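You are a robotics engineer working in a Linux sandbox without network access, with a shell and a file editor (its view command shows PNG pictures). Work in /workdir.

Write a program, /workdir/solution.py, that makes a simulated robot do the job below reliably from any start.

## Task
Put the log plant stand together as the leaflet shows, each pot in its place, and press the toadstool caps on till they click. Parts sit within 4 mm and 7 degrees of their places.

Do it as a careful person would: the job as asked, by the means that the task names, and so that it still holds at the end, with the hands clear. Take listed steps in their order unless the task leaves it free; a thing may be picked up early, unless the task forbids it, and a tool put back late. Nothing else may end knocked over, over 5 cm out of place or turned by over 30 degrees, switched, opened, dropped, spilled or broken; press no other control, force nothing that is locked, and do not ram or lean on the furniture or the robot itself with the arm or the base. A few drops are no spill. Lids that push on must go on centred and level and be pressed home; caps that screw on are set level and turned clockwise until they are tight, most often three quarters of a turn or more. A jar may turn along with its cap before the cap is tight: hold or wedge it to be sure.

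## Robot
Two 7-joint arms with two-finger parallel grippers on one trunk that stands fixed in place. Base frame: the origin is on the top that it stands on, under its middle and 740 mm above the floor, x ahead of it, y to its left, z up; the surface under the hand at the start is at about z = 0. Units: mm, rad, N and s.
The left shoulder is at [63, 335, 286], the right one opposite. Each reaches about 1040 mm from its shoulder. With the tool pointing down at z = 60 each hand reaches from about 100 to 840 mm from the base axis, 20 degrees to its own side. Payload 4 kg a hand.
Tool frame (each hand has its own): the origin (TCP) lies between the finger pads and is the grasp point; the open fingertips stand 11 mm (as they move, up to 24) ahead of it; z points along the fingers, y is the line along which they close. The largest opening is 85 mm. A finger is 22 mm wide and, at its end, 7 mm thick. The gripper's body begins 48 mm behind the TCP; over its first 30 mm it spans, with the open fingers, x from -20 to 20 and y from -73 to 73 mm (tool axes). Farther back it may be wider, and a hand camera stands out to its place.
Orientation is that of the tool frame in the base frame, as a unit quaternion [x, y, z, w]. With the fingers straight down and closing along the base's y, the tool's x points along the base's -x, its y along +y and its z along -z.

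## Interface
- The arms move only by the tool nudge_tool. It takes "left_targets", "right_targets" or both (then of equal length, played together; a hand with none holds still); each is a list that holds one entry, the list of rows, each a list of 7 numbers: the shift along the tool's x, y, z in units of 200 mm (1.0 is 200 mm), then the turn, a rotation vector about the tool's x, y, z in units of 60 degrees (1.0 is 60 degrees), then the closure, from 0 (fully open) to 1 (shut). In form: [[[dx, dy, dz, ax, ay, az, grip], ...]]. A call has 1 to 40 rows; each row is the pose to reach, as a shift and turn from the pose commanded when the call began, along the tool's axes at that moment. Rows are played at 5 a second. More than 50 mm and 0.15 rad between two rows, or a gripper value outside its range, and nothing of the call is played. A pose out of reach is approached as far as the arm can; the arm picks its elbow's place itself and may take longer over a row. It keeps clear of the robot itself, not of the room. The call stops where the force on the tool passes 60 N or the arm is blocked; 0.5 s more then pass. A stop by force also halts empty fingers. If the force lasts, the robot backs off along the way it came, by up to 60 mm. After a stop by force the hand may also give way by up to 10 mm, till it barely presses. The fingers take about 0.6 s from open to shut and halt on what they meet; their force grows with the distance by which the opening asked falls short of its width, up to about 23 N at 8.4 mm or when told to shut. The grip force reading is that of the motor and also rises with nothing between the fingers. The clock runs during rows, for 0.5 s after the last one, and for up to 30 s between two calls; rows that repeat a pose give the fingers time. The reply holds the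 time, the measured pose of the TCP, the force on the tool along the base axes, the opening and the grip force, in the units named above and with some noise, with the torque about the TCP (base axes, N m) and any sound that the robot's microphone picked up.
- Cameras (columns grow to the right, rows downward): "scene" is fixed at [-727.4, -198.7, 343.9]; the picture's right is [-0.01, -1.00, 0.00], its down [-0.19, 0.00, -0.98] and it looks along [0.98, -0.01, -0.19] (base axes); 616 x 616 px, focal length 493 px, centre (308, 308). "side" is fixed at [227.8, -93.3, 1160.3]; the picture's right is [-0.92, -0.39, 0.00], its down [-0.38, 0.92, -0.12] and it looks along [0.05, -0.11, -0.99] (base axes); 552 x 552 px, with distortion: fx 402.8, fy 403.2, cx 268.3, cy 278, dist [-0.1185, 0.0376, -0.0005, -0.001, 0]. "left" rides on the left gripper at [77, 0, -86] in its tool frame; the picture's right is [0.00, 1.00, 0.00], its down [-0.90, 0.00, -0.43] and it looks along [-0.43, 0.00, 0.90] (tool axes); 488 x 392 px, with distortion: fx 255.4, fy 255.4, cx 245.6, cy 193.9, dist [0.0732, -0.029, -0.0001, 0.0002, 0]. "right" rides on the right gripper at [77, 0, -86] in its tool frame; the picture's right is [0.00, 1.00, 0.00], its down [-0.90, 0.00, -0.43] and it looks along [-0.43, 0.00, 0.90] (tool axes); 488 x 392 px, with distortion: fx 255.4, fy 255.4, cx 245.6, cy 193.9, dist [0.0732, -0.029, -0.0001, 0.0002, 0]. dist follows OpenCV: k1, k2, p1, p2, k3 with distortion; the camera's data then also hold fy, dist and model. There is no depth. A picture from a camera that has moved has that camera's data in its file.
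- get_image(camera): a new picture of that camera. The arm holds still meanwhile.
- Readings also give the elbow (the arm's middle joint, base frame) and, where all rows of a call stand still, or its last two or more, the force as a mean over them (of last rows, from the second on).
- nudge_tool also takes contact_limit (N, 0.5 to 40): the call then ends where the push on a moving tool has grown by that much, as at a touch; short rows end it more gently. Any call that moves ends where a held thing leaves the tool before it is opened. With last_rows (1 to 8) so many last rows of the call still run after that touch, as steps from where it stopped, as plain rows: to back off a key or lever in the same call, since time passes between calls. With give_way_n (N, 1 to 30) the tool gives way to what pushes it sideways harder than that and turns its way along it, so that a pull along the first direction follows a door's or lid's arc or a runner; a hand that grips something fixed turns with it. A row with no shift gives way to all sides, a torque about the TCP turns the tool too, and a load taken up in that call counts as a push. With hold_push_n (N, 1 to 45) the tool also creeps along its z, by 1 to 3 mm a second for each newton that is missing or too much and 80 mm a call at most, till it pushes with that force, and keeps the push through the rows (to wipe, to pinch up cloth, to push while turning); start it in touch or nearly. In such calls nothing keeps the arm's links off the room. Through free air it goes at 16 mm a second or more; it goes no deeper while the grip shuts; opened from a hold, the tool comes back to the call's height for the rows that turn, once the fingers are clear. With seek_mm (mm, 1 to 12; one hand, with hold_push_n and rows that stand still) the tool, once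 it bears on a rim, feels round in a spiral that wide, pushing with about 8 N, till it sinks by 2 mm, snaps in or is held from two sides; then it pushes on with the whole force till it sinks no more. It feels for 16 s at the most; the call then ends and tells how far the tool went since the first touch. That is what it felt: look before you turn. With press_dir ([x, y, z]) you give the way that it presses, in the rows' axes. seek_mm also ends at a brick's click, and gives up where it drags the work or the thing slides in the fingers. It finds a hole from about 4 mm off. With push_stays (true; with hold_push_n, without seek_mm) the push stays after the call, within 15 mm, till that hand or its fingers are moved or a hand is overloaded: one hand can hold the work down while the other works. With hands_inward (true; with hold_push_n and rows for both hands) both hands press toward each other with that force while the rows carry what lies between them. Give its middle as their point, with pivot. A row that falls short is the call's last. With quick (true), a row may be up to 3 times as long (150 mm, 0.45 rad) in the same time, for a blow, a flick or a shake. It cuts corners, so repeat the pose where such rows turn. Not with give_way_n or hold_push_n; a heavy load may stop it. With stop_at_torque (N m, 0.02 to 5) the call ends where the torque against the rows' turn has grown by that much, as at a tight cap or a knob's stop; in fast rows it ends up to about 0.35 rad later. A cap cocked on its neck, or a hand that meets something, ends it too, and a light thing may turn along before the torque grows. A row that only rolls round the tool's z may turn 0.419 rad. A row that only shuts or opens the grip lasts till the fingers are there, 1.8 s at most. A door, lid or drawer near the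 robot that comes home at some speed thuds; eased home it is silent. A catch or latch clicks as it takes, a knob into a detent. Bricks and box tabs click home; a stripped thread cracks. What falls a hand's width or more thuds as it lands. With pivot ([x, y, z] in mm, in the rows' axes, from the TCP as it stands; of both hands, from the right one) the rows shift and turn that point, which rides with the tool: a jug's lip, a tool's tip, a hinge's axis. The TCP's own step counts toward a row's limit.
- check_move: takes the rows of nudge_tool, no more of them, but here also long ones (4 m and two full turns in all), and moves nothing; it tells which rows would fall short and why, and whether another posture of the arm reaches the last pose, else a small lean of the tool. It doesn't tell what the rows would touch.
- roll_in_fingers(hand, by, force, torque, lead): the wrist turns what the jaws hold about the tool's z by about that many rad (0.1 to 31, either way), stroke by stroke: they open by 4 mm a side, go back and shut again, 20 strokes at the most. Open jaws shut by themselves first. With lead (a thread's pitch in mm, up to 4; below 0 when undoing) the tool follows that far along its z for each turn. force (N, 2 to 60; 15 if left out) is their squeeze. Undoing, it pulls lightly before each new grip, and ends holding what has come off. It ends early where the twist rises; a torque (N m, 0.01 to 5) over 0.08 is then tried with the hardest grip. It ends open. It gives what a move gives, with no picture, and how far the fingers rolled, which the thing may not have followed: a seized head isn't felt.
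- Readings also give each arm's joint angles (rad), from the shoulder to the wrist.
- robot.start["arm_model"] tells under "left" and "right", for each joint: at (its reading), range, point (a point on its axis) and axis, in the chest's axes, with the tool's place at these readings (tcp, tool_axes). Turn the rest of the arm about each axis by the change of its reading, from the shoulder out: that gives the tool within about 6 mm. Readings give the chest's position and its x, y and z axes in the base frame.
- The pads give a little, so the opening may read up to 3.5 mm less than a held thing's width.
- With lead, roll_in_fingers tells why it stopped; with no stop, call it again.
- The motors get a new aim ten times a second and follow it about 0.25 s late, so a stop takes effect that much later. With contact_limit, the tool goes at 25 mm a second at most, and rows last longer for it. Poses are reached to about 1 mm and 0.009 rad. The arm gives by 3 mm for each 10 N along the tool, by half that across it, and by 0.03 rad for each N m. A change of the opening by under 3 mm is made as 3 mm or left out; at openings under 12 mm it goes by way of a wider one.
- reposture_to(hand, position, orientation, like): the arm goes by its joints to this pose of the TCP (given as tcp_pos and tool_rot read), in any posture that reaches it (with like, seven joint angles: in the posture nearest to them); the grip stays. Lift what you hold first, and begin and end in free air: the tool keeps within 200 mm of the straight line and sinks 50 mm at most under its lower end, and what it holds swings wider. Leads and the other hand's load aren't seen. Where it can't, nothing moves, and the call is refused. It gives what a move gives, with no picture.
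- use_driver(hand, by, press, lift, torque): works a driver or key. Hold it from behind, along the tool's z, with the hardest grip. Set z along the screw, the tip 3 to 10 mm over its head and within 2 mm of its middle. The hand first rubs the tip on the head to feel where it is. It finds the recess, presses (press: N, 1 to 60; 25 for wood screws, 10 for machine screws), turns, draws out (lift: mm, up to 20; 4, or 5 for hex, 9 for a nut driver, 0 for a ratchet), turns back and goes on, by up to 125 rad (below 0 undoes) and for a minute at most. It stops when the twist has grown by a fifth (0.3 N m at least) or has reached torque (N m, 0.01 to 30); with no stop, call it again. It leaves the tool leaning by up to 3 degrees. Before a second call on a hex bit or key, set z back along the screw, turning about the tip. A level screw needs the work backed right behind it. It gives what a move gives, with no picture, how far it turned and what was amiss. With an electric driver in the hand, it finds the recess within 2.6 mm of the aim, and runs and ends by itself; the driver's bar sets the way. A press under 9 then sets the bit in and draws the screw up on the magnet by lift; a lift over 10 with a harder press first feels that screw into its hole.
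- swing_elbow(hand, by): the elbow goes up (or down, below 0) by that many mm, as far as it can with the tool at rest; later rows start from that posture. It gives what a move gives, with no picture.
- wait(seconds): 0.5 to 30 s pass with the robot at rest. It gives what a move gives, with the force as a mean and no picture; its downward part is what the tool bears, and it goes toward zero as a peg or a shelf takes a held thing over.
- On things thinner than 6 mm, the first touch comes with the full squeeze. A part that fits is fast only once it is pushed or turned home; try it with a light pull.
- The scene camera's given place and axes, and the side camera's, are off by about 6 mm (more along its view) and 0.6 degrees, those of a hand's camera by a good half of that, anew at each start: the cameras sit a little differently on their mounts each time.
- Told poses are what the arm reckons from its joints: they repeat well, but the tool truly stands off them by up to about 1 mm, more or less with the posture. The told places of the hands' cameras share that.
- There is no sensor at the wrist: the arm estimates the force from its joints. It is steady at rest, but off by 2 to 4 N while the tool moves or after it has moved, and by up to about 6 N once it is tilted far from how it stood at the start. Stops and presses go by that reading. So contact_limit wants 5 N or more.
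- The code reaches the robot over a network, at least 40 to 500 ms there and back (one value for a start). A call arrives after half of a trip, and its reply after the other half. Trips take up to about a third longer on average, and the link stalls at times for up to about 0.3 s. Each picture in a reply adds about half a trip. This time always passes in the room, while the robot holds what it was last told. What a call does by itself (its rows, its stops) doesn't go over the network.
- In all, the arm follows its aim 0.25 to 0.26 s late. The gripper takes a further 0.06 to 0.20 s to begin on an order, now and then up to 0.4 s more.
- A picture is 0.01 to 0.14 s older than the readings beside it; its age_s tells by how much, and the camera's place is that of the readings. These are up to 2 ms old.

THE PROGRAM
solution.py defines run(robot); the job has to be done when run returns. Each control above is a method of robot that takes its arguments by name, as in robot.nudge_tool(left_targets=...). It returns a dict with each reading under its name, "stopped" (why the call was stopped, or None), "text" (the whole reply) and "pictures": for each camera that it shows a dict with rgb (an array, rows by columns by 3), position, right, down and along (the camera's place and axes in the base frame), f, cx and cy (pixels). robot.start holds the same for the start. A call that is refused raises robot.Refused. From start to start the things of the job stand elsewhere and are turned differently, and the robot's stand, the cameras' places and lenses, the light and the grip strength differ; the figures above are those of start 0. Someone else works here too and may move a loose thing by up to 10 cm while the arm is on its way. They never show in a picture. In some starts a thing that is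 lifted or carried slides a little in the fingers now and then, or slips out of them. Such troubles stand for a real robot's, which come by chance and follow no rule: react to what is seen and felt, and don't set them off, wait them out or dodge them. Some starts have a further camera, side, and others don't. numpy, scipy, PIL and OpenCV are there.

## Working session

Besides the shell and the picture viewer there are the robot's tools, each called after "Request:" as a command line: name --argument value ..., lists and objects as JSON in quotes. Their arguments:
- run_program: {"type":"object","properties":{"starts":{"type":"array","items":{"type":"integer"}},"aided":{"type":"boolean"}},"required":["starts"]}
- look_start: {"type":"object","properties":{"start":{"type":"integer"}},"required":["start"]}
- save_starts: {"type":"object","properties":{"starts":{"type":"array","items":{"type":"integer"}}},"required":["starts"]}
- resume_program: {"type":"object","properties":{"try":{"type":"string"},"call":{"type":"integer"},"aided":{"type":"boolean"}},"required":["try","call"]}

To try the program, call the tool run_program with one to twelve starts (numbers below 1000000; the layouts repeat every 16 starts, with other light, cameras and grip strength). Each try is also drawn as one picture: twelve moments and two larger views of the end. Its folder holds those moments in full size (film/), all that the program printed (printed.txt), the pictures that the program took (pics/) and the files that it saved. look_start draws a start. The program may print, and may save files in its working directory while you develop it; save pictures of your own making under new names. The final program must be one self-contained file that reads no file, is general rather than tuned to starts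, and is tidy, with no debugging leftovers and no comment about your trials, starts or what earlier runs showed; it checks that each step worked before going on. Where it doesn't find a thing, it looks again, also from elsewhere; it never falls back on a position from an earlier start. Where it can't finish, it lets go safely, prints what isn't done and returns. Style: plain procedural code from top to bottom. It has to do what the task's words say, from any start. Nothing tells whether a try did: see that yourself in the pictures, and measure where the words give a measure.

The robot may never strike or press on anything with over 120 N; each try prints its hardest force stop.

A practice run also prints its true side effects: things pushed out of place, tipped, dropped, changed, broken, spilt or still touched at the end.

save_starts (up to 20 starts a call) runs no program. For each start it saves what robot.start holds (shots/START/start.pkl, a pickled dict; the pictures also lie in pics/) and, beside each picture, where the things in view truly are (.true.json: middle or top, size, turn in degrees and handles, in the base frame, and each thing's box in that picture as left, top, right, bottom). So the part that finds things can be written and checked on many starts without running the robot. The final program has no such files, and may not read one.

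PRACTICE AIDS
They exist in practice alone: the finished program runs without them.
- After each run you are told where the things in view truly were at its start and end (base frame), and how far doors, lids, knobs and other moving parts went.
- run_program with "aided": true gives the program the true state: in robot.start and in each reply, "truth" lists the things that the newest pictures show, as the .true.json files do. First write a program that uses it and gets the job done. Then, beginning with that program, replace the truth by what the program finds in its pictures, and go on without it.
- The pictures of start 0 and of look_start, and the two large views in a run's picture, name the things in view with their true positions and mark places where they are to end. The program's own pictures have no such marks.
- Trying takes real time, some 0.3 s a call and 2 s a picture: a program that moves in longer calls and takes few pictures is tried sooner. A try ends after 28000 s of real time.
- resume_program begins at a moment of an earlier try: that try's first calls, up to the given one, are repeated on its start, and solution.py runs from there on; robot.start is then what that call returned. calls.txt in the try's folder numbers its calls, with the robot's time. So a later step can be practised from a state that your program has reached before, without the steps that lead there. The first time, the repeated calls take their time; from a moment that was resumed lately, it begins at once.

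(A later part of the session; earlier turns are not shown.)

```bash
cd /workdir; cat src/p0_head.py src/p1_arm.py src/p2_move.py
```

```text
"""Puts the log plant stand together as its leaflet shows.

The hand cameras find the leaflet, the slab and the loose parts. Each part is then fetched by the hand that
reaches it best, measured in the fingers, felt onto its peg, pressed home and checked. Units: mm, rad, N.
"""
from types import SimpleNamespace

import cv2
import numpy as np
from scipy.interpolate import CubicSpline
from scipy.spatial.transform import Rotation

HANDS = ("left", "right")
UP = np.array([0.0, 0.0, 1.0])
YAWS = np.radians(np.arange(0, 360, 15))
HEIGHTS = np.array([0, 15, 35, 60, 90, 125, 165, 210])
TILTS = np.radians([0, 15, -15, 30, -30, 45, -45, 60, 75])
MOST_TRIES = 14
BODY_MARGIN = 6
TRAVEL_MARGIN = 22
ANY_WAY = np.diag([4, 4, 4, 0.15, 0.15, 0])[:5]
JOINT_WEIGHTS = np.array([1, 1.2, 0.8, 1, 0.6, 0.7, 0.4])

# In the tool's frame: where the camera sits, and the middle of the view that the fingers leave free.
CAMERA_AT = np.array([77.0, 0.0, -86.0])
FREE_SIGHT = np.array([-0.2, 0.0, 0.98])


def log_profile(height):
    return [(18.5, 0, "tan"), (16.7, height + 0.4, "bark"), (6, height + 0.4, "tan"), (6, height + 8.3, "tan"),
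            (0, height + 8.3, "tan")]


def pot_profile(colour):
    return [(16, 0, colour), (20, 25, colour), (22, 26, colour), (22, 38, colour), (18.8, 38, colour),
            (18.5, 36.5, "soil"), (11, 37, "soil"), (15, 44, "leaf"), (8, 48, "leaf"), (0, 49, "leaf")]


# The kit. A profile runs from the middle of a part's foot to its top: radius, height and colour up to there.
# width is what the jaws read on the part, grip how high above its foot the fingertips end, and socket how far it
# sinks onto its seat. rests are the tilts at which it lies when fallen; sure is the merit of a fit beyond doubt.
LOG = dict(radius=18.5, width=35, socket=16, rests=[91], sure=1.4)
POT = dict(radius=22.5, height=50, width=43.5, grip=22, socket=8, rests=[80])
SHAPES = {
    "stalk": dict(radius=11, height=44, width=21, grip=3, socket=16, rests=[97], sure=0.65, profile=[
        (10.2, 0, "cream"), (11.2, 6, "cream"), (10, 13, "cream"), (8, 24, "cream"), (7.4, 36.4, "cream"),
        (3.5, 36.4, "cream"), (3.5, 43.6, "cream"), (0, 43.6, "cream")]),
    "cap": dict(radius=19.5, height=20, width=38, grip=1, socket=8, rests=[180], sure=1.2, profile=[
        (3.8, 0, "soil"), (17, 0, "cream"), (19.6, 2.5, "cream"), (19.8, 3.7, "red"), (19, 7.5, "red"), (17, 12, "red"),
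        (13.4, 16.3, "red"), (8.6, 19, "red"), (0, 20, "red")]),
    "short log": dict(LOG, height=49, grip=14, profile=log_profile(40)),
    "medium log": dict(LOG, height=84, grip=45, profile=log_profile(75)),
    "tall log": dict(LOG, height=119, grip=80, profile=log_profile(110)),
    "saucer": dict(radius=29.5, height=22, width=57.5, grip=3, socket=9, rests=[90, 180], sure=1.3, profile=[
        (29, 0, "tan"), (28.7, 22.4, "bark"), (20, 22.4, "tan"), (18.5, 14, "tan"), (0, 14, "tan")]),
    "blue pot": dict(POT, sure=0.9, profile=pot_profile("blue")),
    "white pot": dict(POT, sure=0.6, profile=pot_profile("white")),
    "orange pot": dict(POT, sure=0.9, profile=pot_profile("orange")),
}

# The slab in its own frame: where its pale wood meets the bark (every 10 degrees), its leaf and its pegs.
SLAB_RADII = [111.6, 113.7, 111.7, 105.5, 98.9, 93.9, 90.9, 87.7, 83.9, 82.6, 84.6, 89.2, 94.1, 98.0, 102.4, 107.9,
              113.0, 115.3, 112.5, 107.9, 103.7, 100.0, 95.6, 90.4, 86.2, 84.4, 84.2, 84.0, 83.0, 83.2, 86.2, 88.4,
              93.6, 98.1, 101.7, 107.1]
SLAB_LEAF = (32, -67)
SLAB_TOP = 27.0
PEGS = {"left": (-85.7, -25.5), "right": (70.3, -43.8), "short": (-4.6, -44.2), "medium": (48.2, 30.6), "tall": (-45.1, 38.1)}

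# Spots on the bench from above which all of it is seen: along the wall from the leaflet, and out from the wall.
SURVEY_SPOTS = np.array([(0, -420), (-300, -300), (-430, -420), (-300, -540), (0, -600), (300, -540), (450, -420), (300, -300)])

# The leaflet's drawings, by which it is told: middle and half sizes across and up its sloping face, and darkness.
DRAWINGS = [(-150, 196, 46, 25, 1), (-48, 189, 46, 25, 0.5), (51, 186, 46, 25, 0.5), (152, 175, 46, 25, 0.5),
            (146, 212, 9, 26, 1), (-151, 38, 39, 22, 0.55), (-158, 78, 10, 30, 0.7), (-49, 37, 37, 20, 0.5),
            (-55, 78, 9, 30, 0.7), (51, 48, 46, 25, 1), (44, 92, 13, 38, 1.2), (75, 80, 10, 20, 1),
            (152, 70, 44, 34, 1.1), (-70, 292, 130, 12, 0.6)]

# Colours as against the table top: hue in degrees, the range of saturation and that of log brightness.
COLOURS = {
    "tan": (61, 0.25, 0.55, -0.9, 1), "bark": (54, 0.25, 0.55, -3, -0.85), "red": (30, 0.65, 1.8, -3, 1),
    "cream": (69, 0.095, 0.18, -1, 1), "blue": (-115, 0.12, 0.8, -3, 1), "orange": (41, 0.3, 0.78, -3, 1),
    "white": (75, -0.03, 0.08, -1.1, 1), "soil": (95, 0, 0.3, -3, -0.9), "leaf": (145, 0.22, 0.6, -3, 1),
    "moss": (115, 0.3, 0.9, -3, 1),
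}

# The leaflet's steps in their order: the part, the peg over which it goes, and its foot's height there.
STEPS = [
    ("stalk", "left", 27), ("stalk", "right", 27),
    ("cap", "left", 63), ("cap", "right", 63),
    ("short log", "short", 27), ("medium log", "medium", 27), ("tall log", "tall", 27),
    ("saucer", "short", 67), ("saucer", "medium", 102), ("saucer", "tall", 137),
    ("blue pot", "short", 81), ("white pot", "medium", 116), ("orange pot", "tall", 151),
]


# ---------------------------------------------------------------- geometry

def unit(v):
    return v / np.maximum(np.linalg.norm(v, axis=-1, keepdims=True), 1e-9)


def about_z(angle):
    return Rotation.from_rotvec(np.multiply.outer(angle, UP)).as_matrix()


def tool_down(yaw, tilt=0.0):
    """The tool's axes, fingers down, turned by yaw and leant by tilt about the line of closing."""
    lean = Rotation.from_rotvec(np.multiply.outer(tilt, [0.0, 1.0, 0.0])).as_matrix()
    return about_z(yaw) @ np.diag([-1.0, 1.0, -1.0]) @ lean


def on_table(pose, xy, z=0.0):
    """Points given in the frame of a thing that stands at pose (x, y, yaw), in the base frame."""
    xy = np.asarray(xy, float)
    c, s = np.cos(pose[2]), np.sin(pose[2])
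    x, y = pose[0] + c * xy[..., 0] - s * xy[..., 1], pose[1] + s * xy[..., 0] + c * xy[..., 1]
    return np.stack([x, y, np.broadcast_to(z, x.shape)], -1)


def in_frame(pose, points):
    return (points - [pose[0], pose[1], 0.0]) @ about_z(pose[2])


def tip_ahead(gap):
    """How far the fingertips stand ahead of the TCP at this opening."""
    return min(24.0, 11 + np.sqrt(57.15 ** 2 - (gap / 2 - 5) ** 2) - 43.1)


# ---------------------------------------------------------------- the arms' kinematics

def make_arm(start, hand):
    model = start["arm_model"][hand]
    origin, chest = np.array(start["chest position"]), np.array(start["chest axes"]).T
    axes = unit(np.array(model["axis"]) @ chest.T)
    cross = np.array([np.cross(np.eye(3), a) for a in axes])
    arm = SimpleNamespace(
        hand=hand, at=np.array(model["at"]), low=np.array(model["range"])[:, 0], high=np.array(model["range"])[:, 1],
        points=np.array(model["point"]) @ chest.T + origin, axes=axes, cross=cross, cross2=cross @ cross,
        tcp=chest @ model["tcp"] + origin, tool=Rotation.from_matrix(chest @ np.array(model["tool_axes"]).T).as_matrix(),
        closure=0.0, held=None, errand=None, clear_z=0.0, mount=np.zeros(6), white=np.full(3, 160.0))
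    tcp, tool, points, axes = (a[0] for a in forward(arm, np.zeros(7)))
    arm.signs = np.sign([axes[j, 1 if j % 2 else 2] for j in range(7)])
    arm.stretched = tool
    arm.shoulder = np.array([*points[0, :2], points[1, 2]])
    arm.lengths = np.diff([points[1, 2], points[3, 2], points[5, 2], tcp[2]])
    return arm


def forward(arm, q):
    """For each row of joint angles: the TCP, the tool's axes, and a point on each joint and its axis."""
    turn = np.atleast_2d(q) - arm.at
    n = len(turn)
    rot, shift = np.tile(np.eye(3), (n, 1, 1)), np.zeros((n, 3))
    points, axes = np.empty((n, 7, 3)), np.empty((n, 7, 3))
    for j in range(7):
        points[:, j], axes[:, j] = rot @ arm.points[j] + shift, rot @ arm.axes[j]
        angle = turn[:, j, None, None]
        rot = rot @ (np.eye(3) + np.sin(angle) * arm.cross[j] + (1 - np.cos(angle)) * arm.cross2[j])
        shift = points[:, j] - rot @ arm.points[j]
    return rot @ arm.tcp + shift, rot @ arm.tool, points, axes


def follow(arm, q, position, tool, rounds=4):
    """The joint angles with which the arm gets from q to a pose nearby, and whether it gets there."""
    q = np.array(np.atleast_2d(q), float)
    for _ in range(rounds):
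        tcp, rot, points, axes = forward(arm, q)
        miss = np.hstack([(position - tcp) / 300, Rotation.from_matrix(tool @ rot.transpose(0, 2, 1)).as_rotvec()])
        jac = np.concatenate([np.cross(axes, tcp[:, None] - points) / 300, axes], 2)
        step = (jac @ np.linalg.solve(jac.transpose(0, 2, 1) @ jac + 1e-4 * np.eye(6), miss[..., None]))[..., 0]
        q += step / np.maximum(1, np.abs(step).max(1, keepdims=True) / 0.4)
    return q, np.linalg.norm(miss, axis=1) < 0.003


def joint_room(arm, q):
    return np.minimum(q - arm.low, arm.high - q).min(-1)


def postures(arm, positions, tools, swivels=np.radians([0, -20, 20, -40, 40, -62, 62])):
    """Postures for these poses, with the elbow swung to several places; gives them and their poses' numbers."""
    upper, fore, hand = arm.lengths
    which = np.repeat(np.arange(len(positions)), len(swivels))
    swivel = np.tile(swivels, len(positions))[:, None]
    line = positions[which] - hand * tools[which, :, 2] - arm.shoulder
    span = np.linalg.norm(line, axis=1, keepdims=True)
    near = (span[:, 0] > 235) & (span[:, 0] < upper + fore - 8)
    which, swivel, line, span = which[near], swivel[near], unit(line[near]), span[near]
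    if not len(which):
        return np.zeros((0, 7)), which
    above = unit(UP - line * line[:, 2:])
    along = (upper ** 2 - fore ** 2 + span ** 2) / (2 * span)
    elbow = along * line + np.sqrt(upper ** 2 - along ** 2) * (np.cos(swivel) * above + np.sin(swivel) * np.cross(line, above))
    z, onward = unit(elbow), unit(line * span - elbow)
    bend = arm.signs[3] * np.arccos(np.sum(z * onward, 1))
    y = arm.signs[3] * unit(np.cross(z, onward))
    upper_axes = np.stack([np.cross(y, z), y, z], -1)
    fore_axes = upper_axes @ Rotation.from_rotvec(np.outer(bend, [0, 1, 0])).as_matrix()
    wrist_axes = fore_axes.transpose(0, 2, 1) @ tools[which] @ arm.stretched.T
    q = np.column_stack([zyz_angles(upper_axes), bend, zyz_angles(wrist_axes)])
    for j in (0, 4):
        twin = q.copy()
        twin[:, j:j + 3] = twin[:, j:j + 3] * [1, -1, 1] + [np.pi, 0, np.pi]
        q, which = np.vstack([q, twin]), np.tile(which, 2)
    q, reached = follow(arm, q * arm.signs, positions[which], tools[which], 5)
    q = (q + np.pi) % (2 * np.pi) - np.pi
    good = reached & (joint_room(arm, q) > 0.06)
    return q[good], which[good]


def zyz_angles(rot):
    return np.column_stack([np.arctan2(rot[:, 1, 2], rot[:, 0, 2]), np.arccos(np.clip(rot[:, 2, 2], -1, 1)),
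                            np.arctan2(rot[:, 2, 1], -rot[:, 2, 0])])


# ---------------------------------------------------------------- clearances

def hand_balls(gap, held=None):
    """Balls (x, y, z, radius, in the tool's frame) that fill the hand and what it holds."""
    tip, y = tip_ahead(gap), gap / 2
    side = [(x, y + 3.5, tip - back, 4) for x in (-7, 0, 7) for back in (4, 12)]
    side += [(x, y + 7, tip - back, 7) for x in (-5, 5) for back in (22, 34)]
    for x in (-5, 5):
        side += [(x, y + 17, tip - 52, 16), (x, y / 2 + 36, tip / 2 - 69, 16), (x, 46 + y / 4, -86, 16)]
    side += [(0, 14, -71, 23), (58, 28, -152, 21)]
    balls = side + [(x, -y, z, r) for x, y, z, r in side]
    balls += [(0, 0, -105, 42), (0, 0, -137, 42), (0, 0, -175, 45), (0, 0, -215, 45),
              (85, 0, -97, 21), (52, 0, -108, 13), (62, 0, -152, 21)]
    return np.array(balls + ([] if held is None else part_balls(held)), float)


def part_balls(part):
    shape = SHAPES[part.kind]
    size = min(shape["radius"], shape["height"] / 2)
    layer = [np.zeros(3)] if size == shape["radius"] else circle(part.axis, shape["radius"] - size, 8)
    heights = np.linspace(size, shape["height"] - size, int(shape["height"] / size) - 1)
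    return [(*(part.foot + z * part.axis + out), size) for z in heights for out in layer]


def circle(axis, radius, count):
    a = unit(np.cross(axis, [1.0, 0.0, 0.0] if abs(axis[0]) < 0.7 else [0.0, 1.0, 0.0]))
    angles = np.arange(count)[:, None] * 2 * np.pi / count
    return radius * (np.cos(angles) * a + np.sin(angles) * np.cross(axis, a))


def link_balls(points):
    """Centres and radii of the balls that fill an arm from its shoulder to its wrist."""
    shoulder, elbow, wrist, flange = points[:, 1], points[:, 3], points[:, 5], points[:, 6]
    centres = [shoulder + t * (elbow - shoulder) for t in np.linspace(0, 1, 8)]
    centres += [elbow + t * (wrist - elbow) for t in np.linspace(0, 1, 7)[1:]] + [wrist + 0.3 * (flange - wrist)]
    return np.stack(centres, 1), np.array([72, 66, 56, 52, 52, 56, 66, 72, 66, 54, 48, 48, 58, 64, 56.0])


def to_cylinder(points, foot, axis, radius, height):
    offset = points - foot
    along = offset @ axis
    out = np.sqrt(np.maximum(np.sum(offset * offset, -1) - along ** 2, 0)) - radius
    over = np.maximum(along - height, -along)
    return np.hypot(np.maximum(out, 0), np.maximum(over, 0)) + np.minimum(np.maximum(out, over), 0)


def to_box(points, low, high):
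    out = np.maximum(np.array(low) - points, points - np.array(high))
    return np.linalg.norm(np.maximum(out, 0), axis=-1) + np.minimum(out.max(-1), 0)


def to_mast(points):
    return np.minimum.reduce([
        to_cylinder(points, np.zeros(3), UP, 50, 72), to_box(points, (-122, -30, 70), (74, 30, 97)),
        to_cylinder(points, np.array([-5.0, 0, 95]), unit(np.array([-0.25, 0, 1])), 19, 800),
        to_box(points, (-270, -70, 810), (-110, 70, 970))])


def to_leaflet(job, points):
    x, y, z = np.moveaxis(in_frame(job.leaflet, points), -1, 0)
    return np.hypot(np.maximum(np.abs(x) - 211, 0), np.maximum(np.maximum(0.5 * z - 0.866 * (y + 101), z - 267), -1e-9))


def to_slab(job, points):
    x, y, z = np.moveaxis(in_frame(job.slab, points), -1, 0)
    out = (np.hypot(x / 121, y / 92) - 1) * 92
    return np.hypot(np.maximum(out, 0), np.maximum(z - SLAB_TOP, 0)) + np.minimum(np.maximum(out, z - SLAB_TOP), 0)


def to_room(job, points):
    """How far these points are from the walls, the leaflet, the mast and the far end of the bench."""
    x, y, z = np.moveaxis(in_frame(job.wall, points), -1, 0)
    return np.minimum.reduce([-y - job.wall_doubt * (np.abs(x) + 250), 740 - x, 1050 - z, np.maximum(x + 800, z - 290),
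                              to_leaflet(job, points), to_mast(points)])


def to_part(points, part):
    return to_cylinder(points, part.foot, part.axis, SHAPES[part.kind]["radius"], SHAPES[part.kind]["height"])


def to_work(job, points, but=()):
    """How far these points are from the slab, its pegs and the parts."""
    gap = np.full(points.shape[:-1], 200.0)
    low = points[..., 2] < 340
    near = points[low]
    gaps = [gap[low]] + [to_part(near, part) for part in job.parts if not any(part is b for b in but)]
    if job.slab is not None:
        gaps += [to_cylinder(near, on_table(job.slab, peg, SLAB_TOP), UP, 6, 15) for peg in PEGS.values()]
        if not any(job.slab is b for b in but):
            gaps.append(to_slab(job, near))
    gap[low] = np.minimum.reduce(gaps)
    return gap


def to_robot(job, points):
    return np.minimum.reduce([to_cylinder(points, arm.shoulder * [1, 1, 0], UP, 52, 290) for arm in job.arms.values()])


def hand_clearance(job, positions, tools, balls, floor, but=()):
    """The least distance between the hand and its surroundings, down to the floor's height, at each of these poses."""
    centres = positions[:, None] + balls[:, :3] @ tools.transpose(0, 2, 1)
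    fixed = np.minimum(to_robot(job, centres), to_room(job, centres)) - BODY_MARGIN
    return (np.minimum.reduce([to_work(job, centres, but), fixed, centres[..., 2] - floor]) - balls[:, 3]).min(1)


def arm_balls(arm, q, balls):
    """Centres and radii of the links' balls, followed by those of the hand's larger balls."""
    tcp, tool, points, _ = forward(arm, q)
    links, radii = link_balls(points)
    big = balls[balls[:, 3] > 9]
    return np.concatenate([links, tcp[:, None] + big[:, :3] @ tool.transpose(0, 2, 1)], 1), np.append(radii, big[:, 3])


def other_arm(job, arm):
    return job.arms[HANDS[arm.hand == "left"]]


def arms_apart(arm, q, balls, other):
    return ball_gap(*arm_balls(arm, q, balls), *arm_balls(other, other.q, hand_balls(other.gap, other.held)))


def arm_clearance(job, arm, q, balls, alone=False):
    """The least distance of the arm's links from the room, and of arm and hand from the rest of the robot.

    With alone, the other arm counts only up to its shoulder, as it can make way."""
    centres, radii = arm_balls(arm, q, balls)
    links = centres[:, 2:15]
    room = np.minimum.reduce([to_room(job, links), to_work(job, links), links[..., 2] - job.floor + 25])
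    room = (room - radii[2:15]).min(1) - 12
    own = ball_gap(centres[:, 13:], radii[13:], centres[:, :4], radii[:4]) - BODY_MARGIN
    other = other_arm(job, arm)
    if alone:
        across = ball_gap(centres, radii, other.shoulder + [[[0, 0, 0], [0, 0, 120], [0, 0, 240]]], np.array([85, 85, 70]))
    else:
        across = arms_apart(arm, q, balls, other)
    return np.minimum.reduce([room, own, across - 20])


def ball_gap(centres, radii, others, other_radii):
    square = np.sum(centres ** 2, -1)[..., None] + np.sum(others ** 2, -1)[:, None] - 2 * centres @ others.transpose(0, 2, 1)
    return (np.sqrt(np.maximum(square, 0)) - radii[:, None] - other_radii).min((1, 2))


def clearance(job, arm, q, balls, alone=False):
    tcp, tool, _, _ = forward(arm, q)
    return np.minimum(hand_clearance(job, tcp, tool, balls, job.floor), arm_clearance(job, arm, q, balls, alone))


# ---------------------------------------------------------------- moving

class Setback(Exception):
    """A step did not go as planned; the text says how."""


def take_readings(job, reply):
    for hand, arm in job.arms.items():
        arm.q = np.array(reply[hand + "_joint angles"])
        arm.position = np.array(reply[hand + "_tcp_pos"])
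        arm.rot = Rotation.from_quat(reply[hand + "_tool_rot"]).as_matrix()
        arm.force = np.array(reply[hand + "_ft_force"])
        arm.gap = reply[hand + "_finger_gap"]
    job.clicks += any(line.startswith("heard") and "snap" in line for line in reply["text"].splitlines())
    return reply


def rows_to(arm, position, tool, closure, step=40.0):
    shift = arm.aim_rot.T @ (position - arm.aim)
    turn = Rotation.from_matrix(arm.aim_rot.T @ tool).as_rotvec()
    count = int(min(40, np.ceil(max(1, np.linalg.norm(shift) / step, np.linalg.norm(turn) / 0.12))))
    return [[*map(float, np.append(shift / 200, turn / np.radians(60)) * k / count), closure] for k in range(1, count + 1)]


def slide(job, arm, position=None, tool=None, closure=None, step=40.0, dwell=0, **options):
    """Moves the tool in a straight line. With options the robot may end it elsewhere."""
    position = arm.aim if position is None else position
    tool = arm.aim_rot if tool is None else tool
    arm.closure = arm.closure if closure is None else float(closure)
    rows = rows_to(arm, position, tool, arm.closure, step)
    rows += [rows[-1]] * min(dwell, 40 - len(rows))
    reply = take_readings(job, job.robot.nudge_tool(**{arm.hand + "_targets": [rows]}, **options))
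    ended_elsewhere = reply["stopped"] or "out of reach" in reply["text"] or "hold_push_n" in options
    arm.aim, arm.aim_rot = (arm.position, arm.rot) if ended_elsewhere else (position, tool)
    return reply


def move(job, arm, position, tool=None, **options):
    """A straight move that has to arrive, with whatever the hand holds."""
    reply = slide(job, arm, position, tool, **options)
    if has_lost(arm) or "left the tool" in reply["text"] or np.linalg.norm(arm.position - position) > 4:
        raise Setback(reply["stopped"] or "the %s hand did not get where it was sent" % arm.hand)


def rise(job, arm):
    move(job, arm, np.append(arm.aim[:2], max(arm.clear_z, arm.aim[2])))


def has_lost(arm):
    return arm.held is not None and arm.gap < SHAPES[arm.held.kind]["width"] / 3


def closure_for(gap):
    return float(np.clip(1 - gap / 85, 0, 1))


def between(a, b, step):
    return a + np.linspace(0, 1, 3 + int(np.abs(b - a).sum() / step))[:, None] * (b - a)


def get_on(free, a, b):
    """The last free posture on each of the straight ways from a to b, and whether that is the way's end."""
    a, b = np.broadcast_arrays(np.atleast_2d(a), b)
    count = np.ceil(np.abs(b - a).sum(1) / 0.06) + 1
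    done, going = np.zeros(len(a)), np.arange(len(a))
    while len(going):
        shares = np.minimum((done[going, None] + np.arange(1, 13)) / count[going, None], 1)
        q = a[going, None] + shares[..., None] * (b - a)[going, None]
        steps = np.cumprod(free(q.reshape(-1, 7)).reshape(-1, 12), 1).sum(1)
        done[going] += steps
        going = going[(steps == 12) & (done[going] < count[going])]
    return a + np.minimum(done / count, 1)[:, None] * (b - a), done >= count


def find_path(job, arm, goal, alone=False):
    """Postures from the present one to the goal, between which the arm can go straight by its joints.

    Routes are grown from both ends till they meet: first upward, then ever farther afield and less upright."""
    balls = hand_balls(arm.gap, arm.held)
    ends = np.array([arm.q, goal])
    tcp, tool, _, _ = forward(arm, ends)
    end_gaps = np.minimum(clearance(job, arm, ends, balls, alone), TRAVEL_MARGIN)
    if end_gaps[1] < -3:
        return None
    least_down = min(0.72, *(-tool[:, 2, 2] - 0.05))

    def free(q):
        from_ends = np.abs(q[:, None] - ends).max(-1)
        needed = np.minimum((end_gaps - 3 + 40 * from_ends).min(1), TRAVEL_MARGIN)
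        return (clearance(job, arm, q, balls, alone) >= needed) & (-forward(arm, q)[1][:, 2, 2] >= least_down)

    if get_on(free, *ends)[1][0]:
        return [goal]
    trees = [[[end]] for end in ends]
    for turn in range(70):
        side = turn % 2
        own, others = (np.array([route[-1] for route in tree]) for tree in (trees[side], trees[1 - side]))
        if turn < 2:
            aims = follow(arm, own[[0] * 4], tcp[side] + np.outer([40, 80, 130, 190], UP), tool[side], 6)[0]
        else:
            a, b = (heads[job.random.integers(len(heads), size=12)] for heads in (own, others))
            aims = job.random.normal(a + job.random.random((12, 1)) * (b - a), min(0.08 * turn, 1))
            least_down -= 0.15 * (turn > 5)
        aims = np.clip(aims, arm.low + 0.08, arm.high - 0.08)
        starts = joint_distance(aims[:, None], own).argmin(1)
        grown, arrived = get_on(free, own[starts], aims)
        grown = np.where(arrived[:, None], grown, 0.7 * grown + 0.3 * own[starts])
        meets = joint_distance(grown[:, None], others).argmin(1)
        answers, met = get_on(free, others[meets], grown)
        routes = [trees[side][i] + [q] + trees[1 - side][k][::-1] for i, q, k in zip(starts[met], grown[met], meets[met])]
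        if routes:
            route = min(routes, key=lambda route: joint_distance(np.array(route[1:]), route[:-1]).sum())
            return shortened(free, shortened(free, route[::1 if side else -1])[::-1])[1:]
        trees[side] += [trees[side][i] + [q] for i, q in zip(starts, grown) if joint_distance(q, own[i]) > 0.03]
        trees[1 - side] += [trees[1 - side][k] + [q] for k, q in zip(meets, answers) if joint_distance(q, others[k]) > 0.1]
    return None


def shortened(free, route):
    """The route with its corners cut."""
    stops = np.vstack([np.linspace(a, b, 4)[1:] for a, b in zip(route, route[1:])])
    short, ahead = [route[0]], 0
    while ahead < len(stops):
        ahead += 1 + np.flatnonzero(get_on(free, short[-1], stops[ahead:])[1]).max(initial=0)
        short.append(stops[ahead - 1])
    return short


def travel(job, arm, goal, then=()):
    """Takes the arm to a posture, if there is a way. The other arm makes way for that and for the postures that follow."""
    path = find_path(job, arm, goal, alone=True)
    if path is None:
        return False
    way = np.vstack([between(a, b, 0.5) for a, b in zip([arm.q] + path, path)] + list(then))
    make_way(job, arm, way)
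    gaps = arms_apart(arm, way, hand_balls(arm.gap, arm.held), other_arm(job, arm))
    if gaps.min() < 55:
        path = find_path(job, arm, goal) if gaps[-1] > 20 else None
    if path is not None:
        run_path(job, arm, path)
    return path is not None


def run_path(job, arm, path):
    last, arm.clear_z = arm.q, 0.0
    for corner in path:
        for t in np.linspace(0, 1, 2 + int(np.abs(corner - last).max() / 0.7))[1:]:
            q = last + t * (corner - last)
            tcp, tool = (a[0] for a in forward(arm, q)[:2])
            try:
                reply = job.robot.reposture_to(hand=arm.hand, position=tcp.tolist(), like=q.tolist(),
                                               orientation=Rotation.from_matrix(tool).as_quat().tolist())
            except job.robot.Refused as refusal:
                raise Setback("the %s arm can't go there: %s" % (arm.hand, refusal))
            take_readings(job, reply)
            arm.aim, arm.aim_rot = (arm.position, arm.rot) if reply["stopped"] else (tcp, tool)
            if reply["stopped"] or has_lost(arm):
                raise Setback(reply["stopped"] or "the %s left the hand" % arm.held.kind)
        last = corner


def joint_distance(a, b):
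    return np.linalg.norm((a - b) * JOINT_WEIGHTS, axis=-1)


def make_way(job, arm, way):
    """Moves the idle arm aside if it would hamper the other in these postures."""
    idle = other_arm(job, arm)
    busy, radii = arm_balls(arm, way, hand_balls(arm.gap, arm.held))
    balls = hand_balls(idle.gap, idle.held)

    def room_left(q):
        centres = arm_balls(idle, q, balls)
        return np.min([ball_gap(*centres, one[None], radii) for one in busy], 0)

    now = room_left(idle.q)[0]
    if now > 65:
        return
    side, yaw, reach = (a.ravel() for a in np.meshgrid(np.radians(np.arange(0, 360, 20)), YAWS[::6], [260, 380]))
    positions = idle.shoulder * [1, 1, 0] + np.column_stack([reach * np.cos(side), reach * np.sin(side), 0 * side + 380])
    q = postures(idle, positions, tool_down(side + yaw), np.radians([0, -30, 30]))[0]
    q = q[np.argsort(joint_distance(q, idle.q))][:900]
    q = q[(clearance(job, idle, q, balls) > TRAVEL_MARGIN) & (joint_room(idle, q) > 0.25)]
    gaps = room_left(q)
    cost = joint_distance(q, idle.q) - np.minimum(gaps, 160) / 50 + np.maximum(70 - gaps, 0) / 4
    for i in np.argsort(cost)[:12:3]:
        path = find_path(job, idle, q[i]) if gaps[i] > now + 5 else None
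        if path is not None:
            return run_path(job, idle, path)


def bring_camera(job, arms, spots, tools, height):
    """Brings a hand's camera to the handiest of these views: of a spot, from a height, with the tool so turned."""
    sights = tools @ FREE_SIGHT
    eyes = spots + sights * ((height - spots[..., 2]) / sights[:, 2])[:, None]
    options = []
    for arm in arms:
        q, _ = postures(arm, eyes - tools @ CAMERA_AT, tools)
        q = q[np.argsort(joint_distance(q, arm.q))][:400]
        if len(q):
            gaps = clearance(job, arm, q, hand_balls(arm.gap, arm.held), alone=True)
            cost = joint_distance(q, arm.q) + 3 * np.maximum(0.3 - joint_room(arm, q), 0) - np.minimum(gaps, 40) / 40
            options += [(cost[i], arm, q[i]) for i in np.flatnonzero(gaps > 15)]
    for _, arm, goal in sorted(options, key=lambda option: option[0])[:12:4]:
        if travel(job, arm, goal):
            return arm
    return None
```

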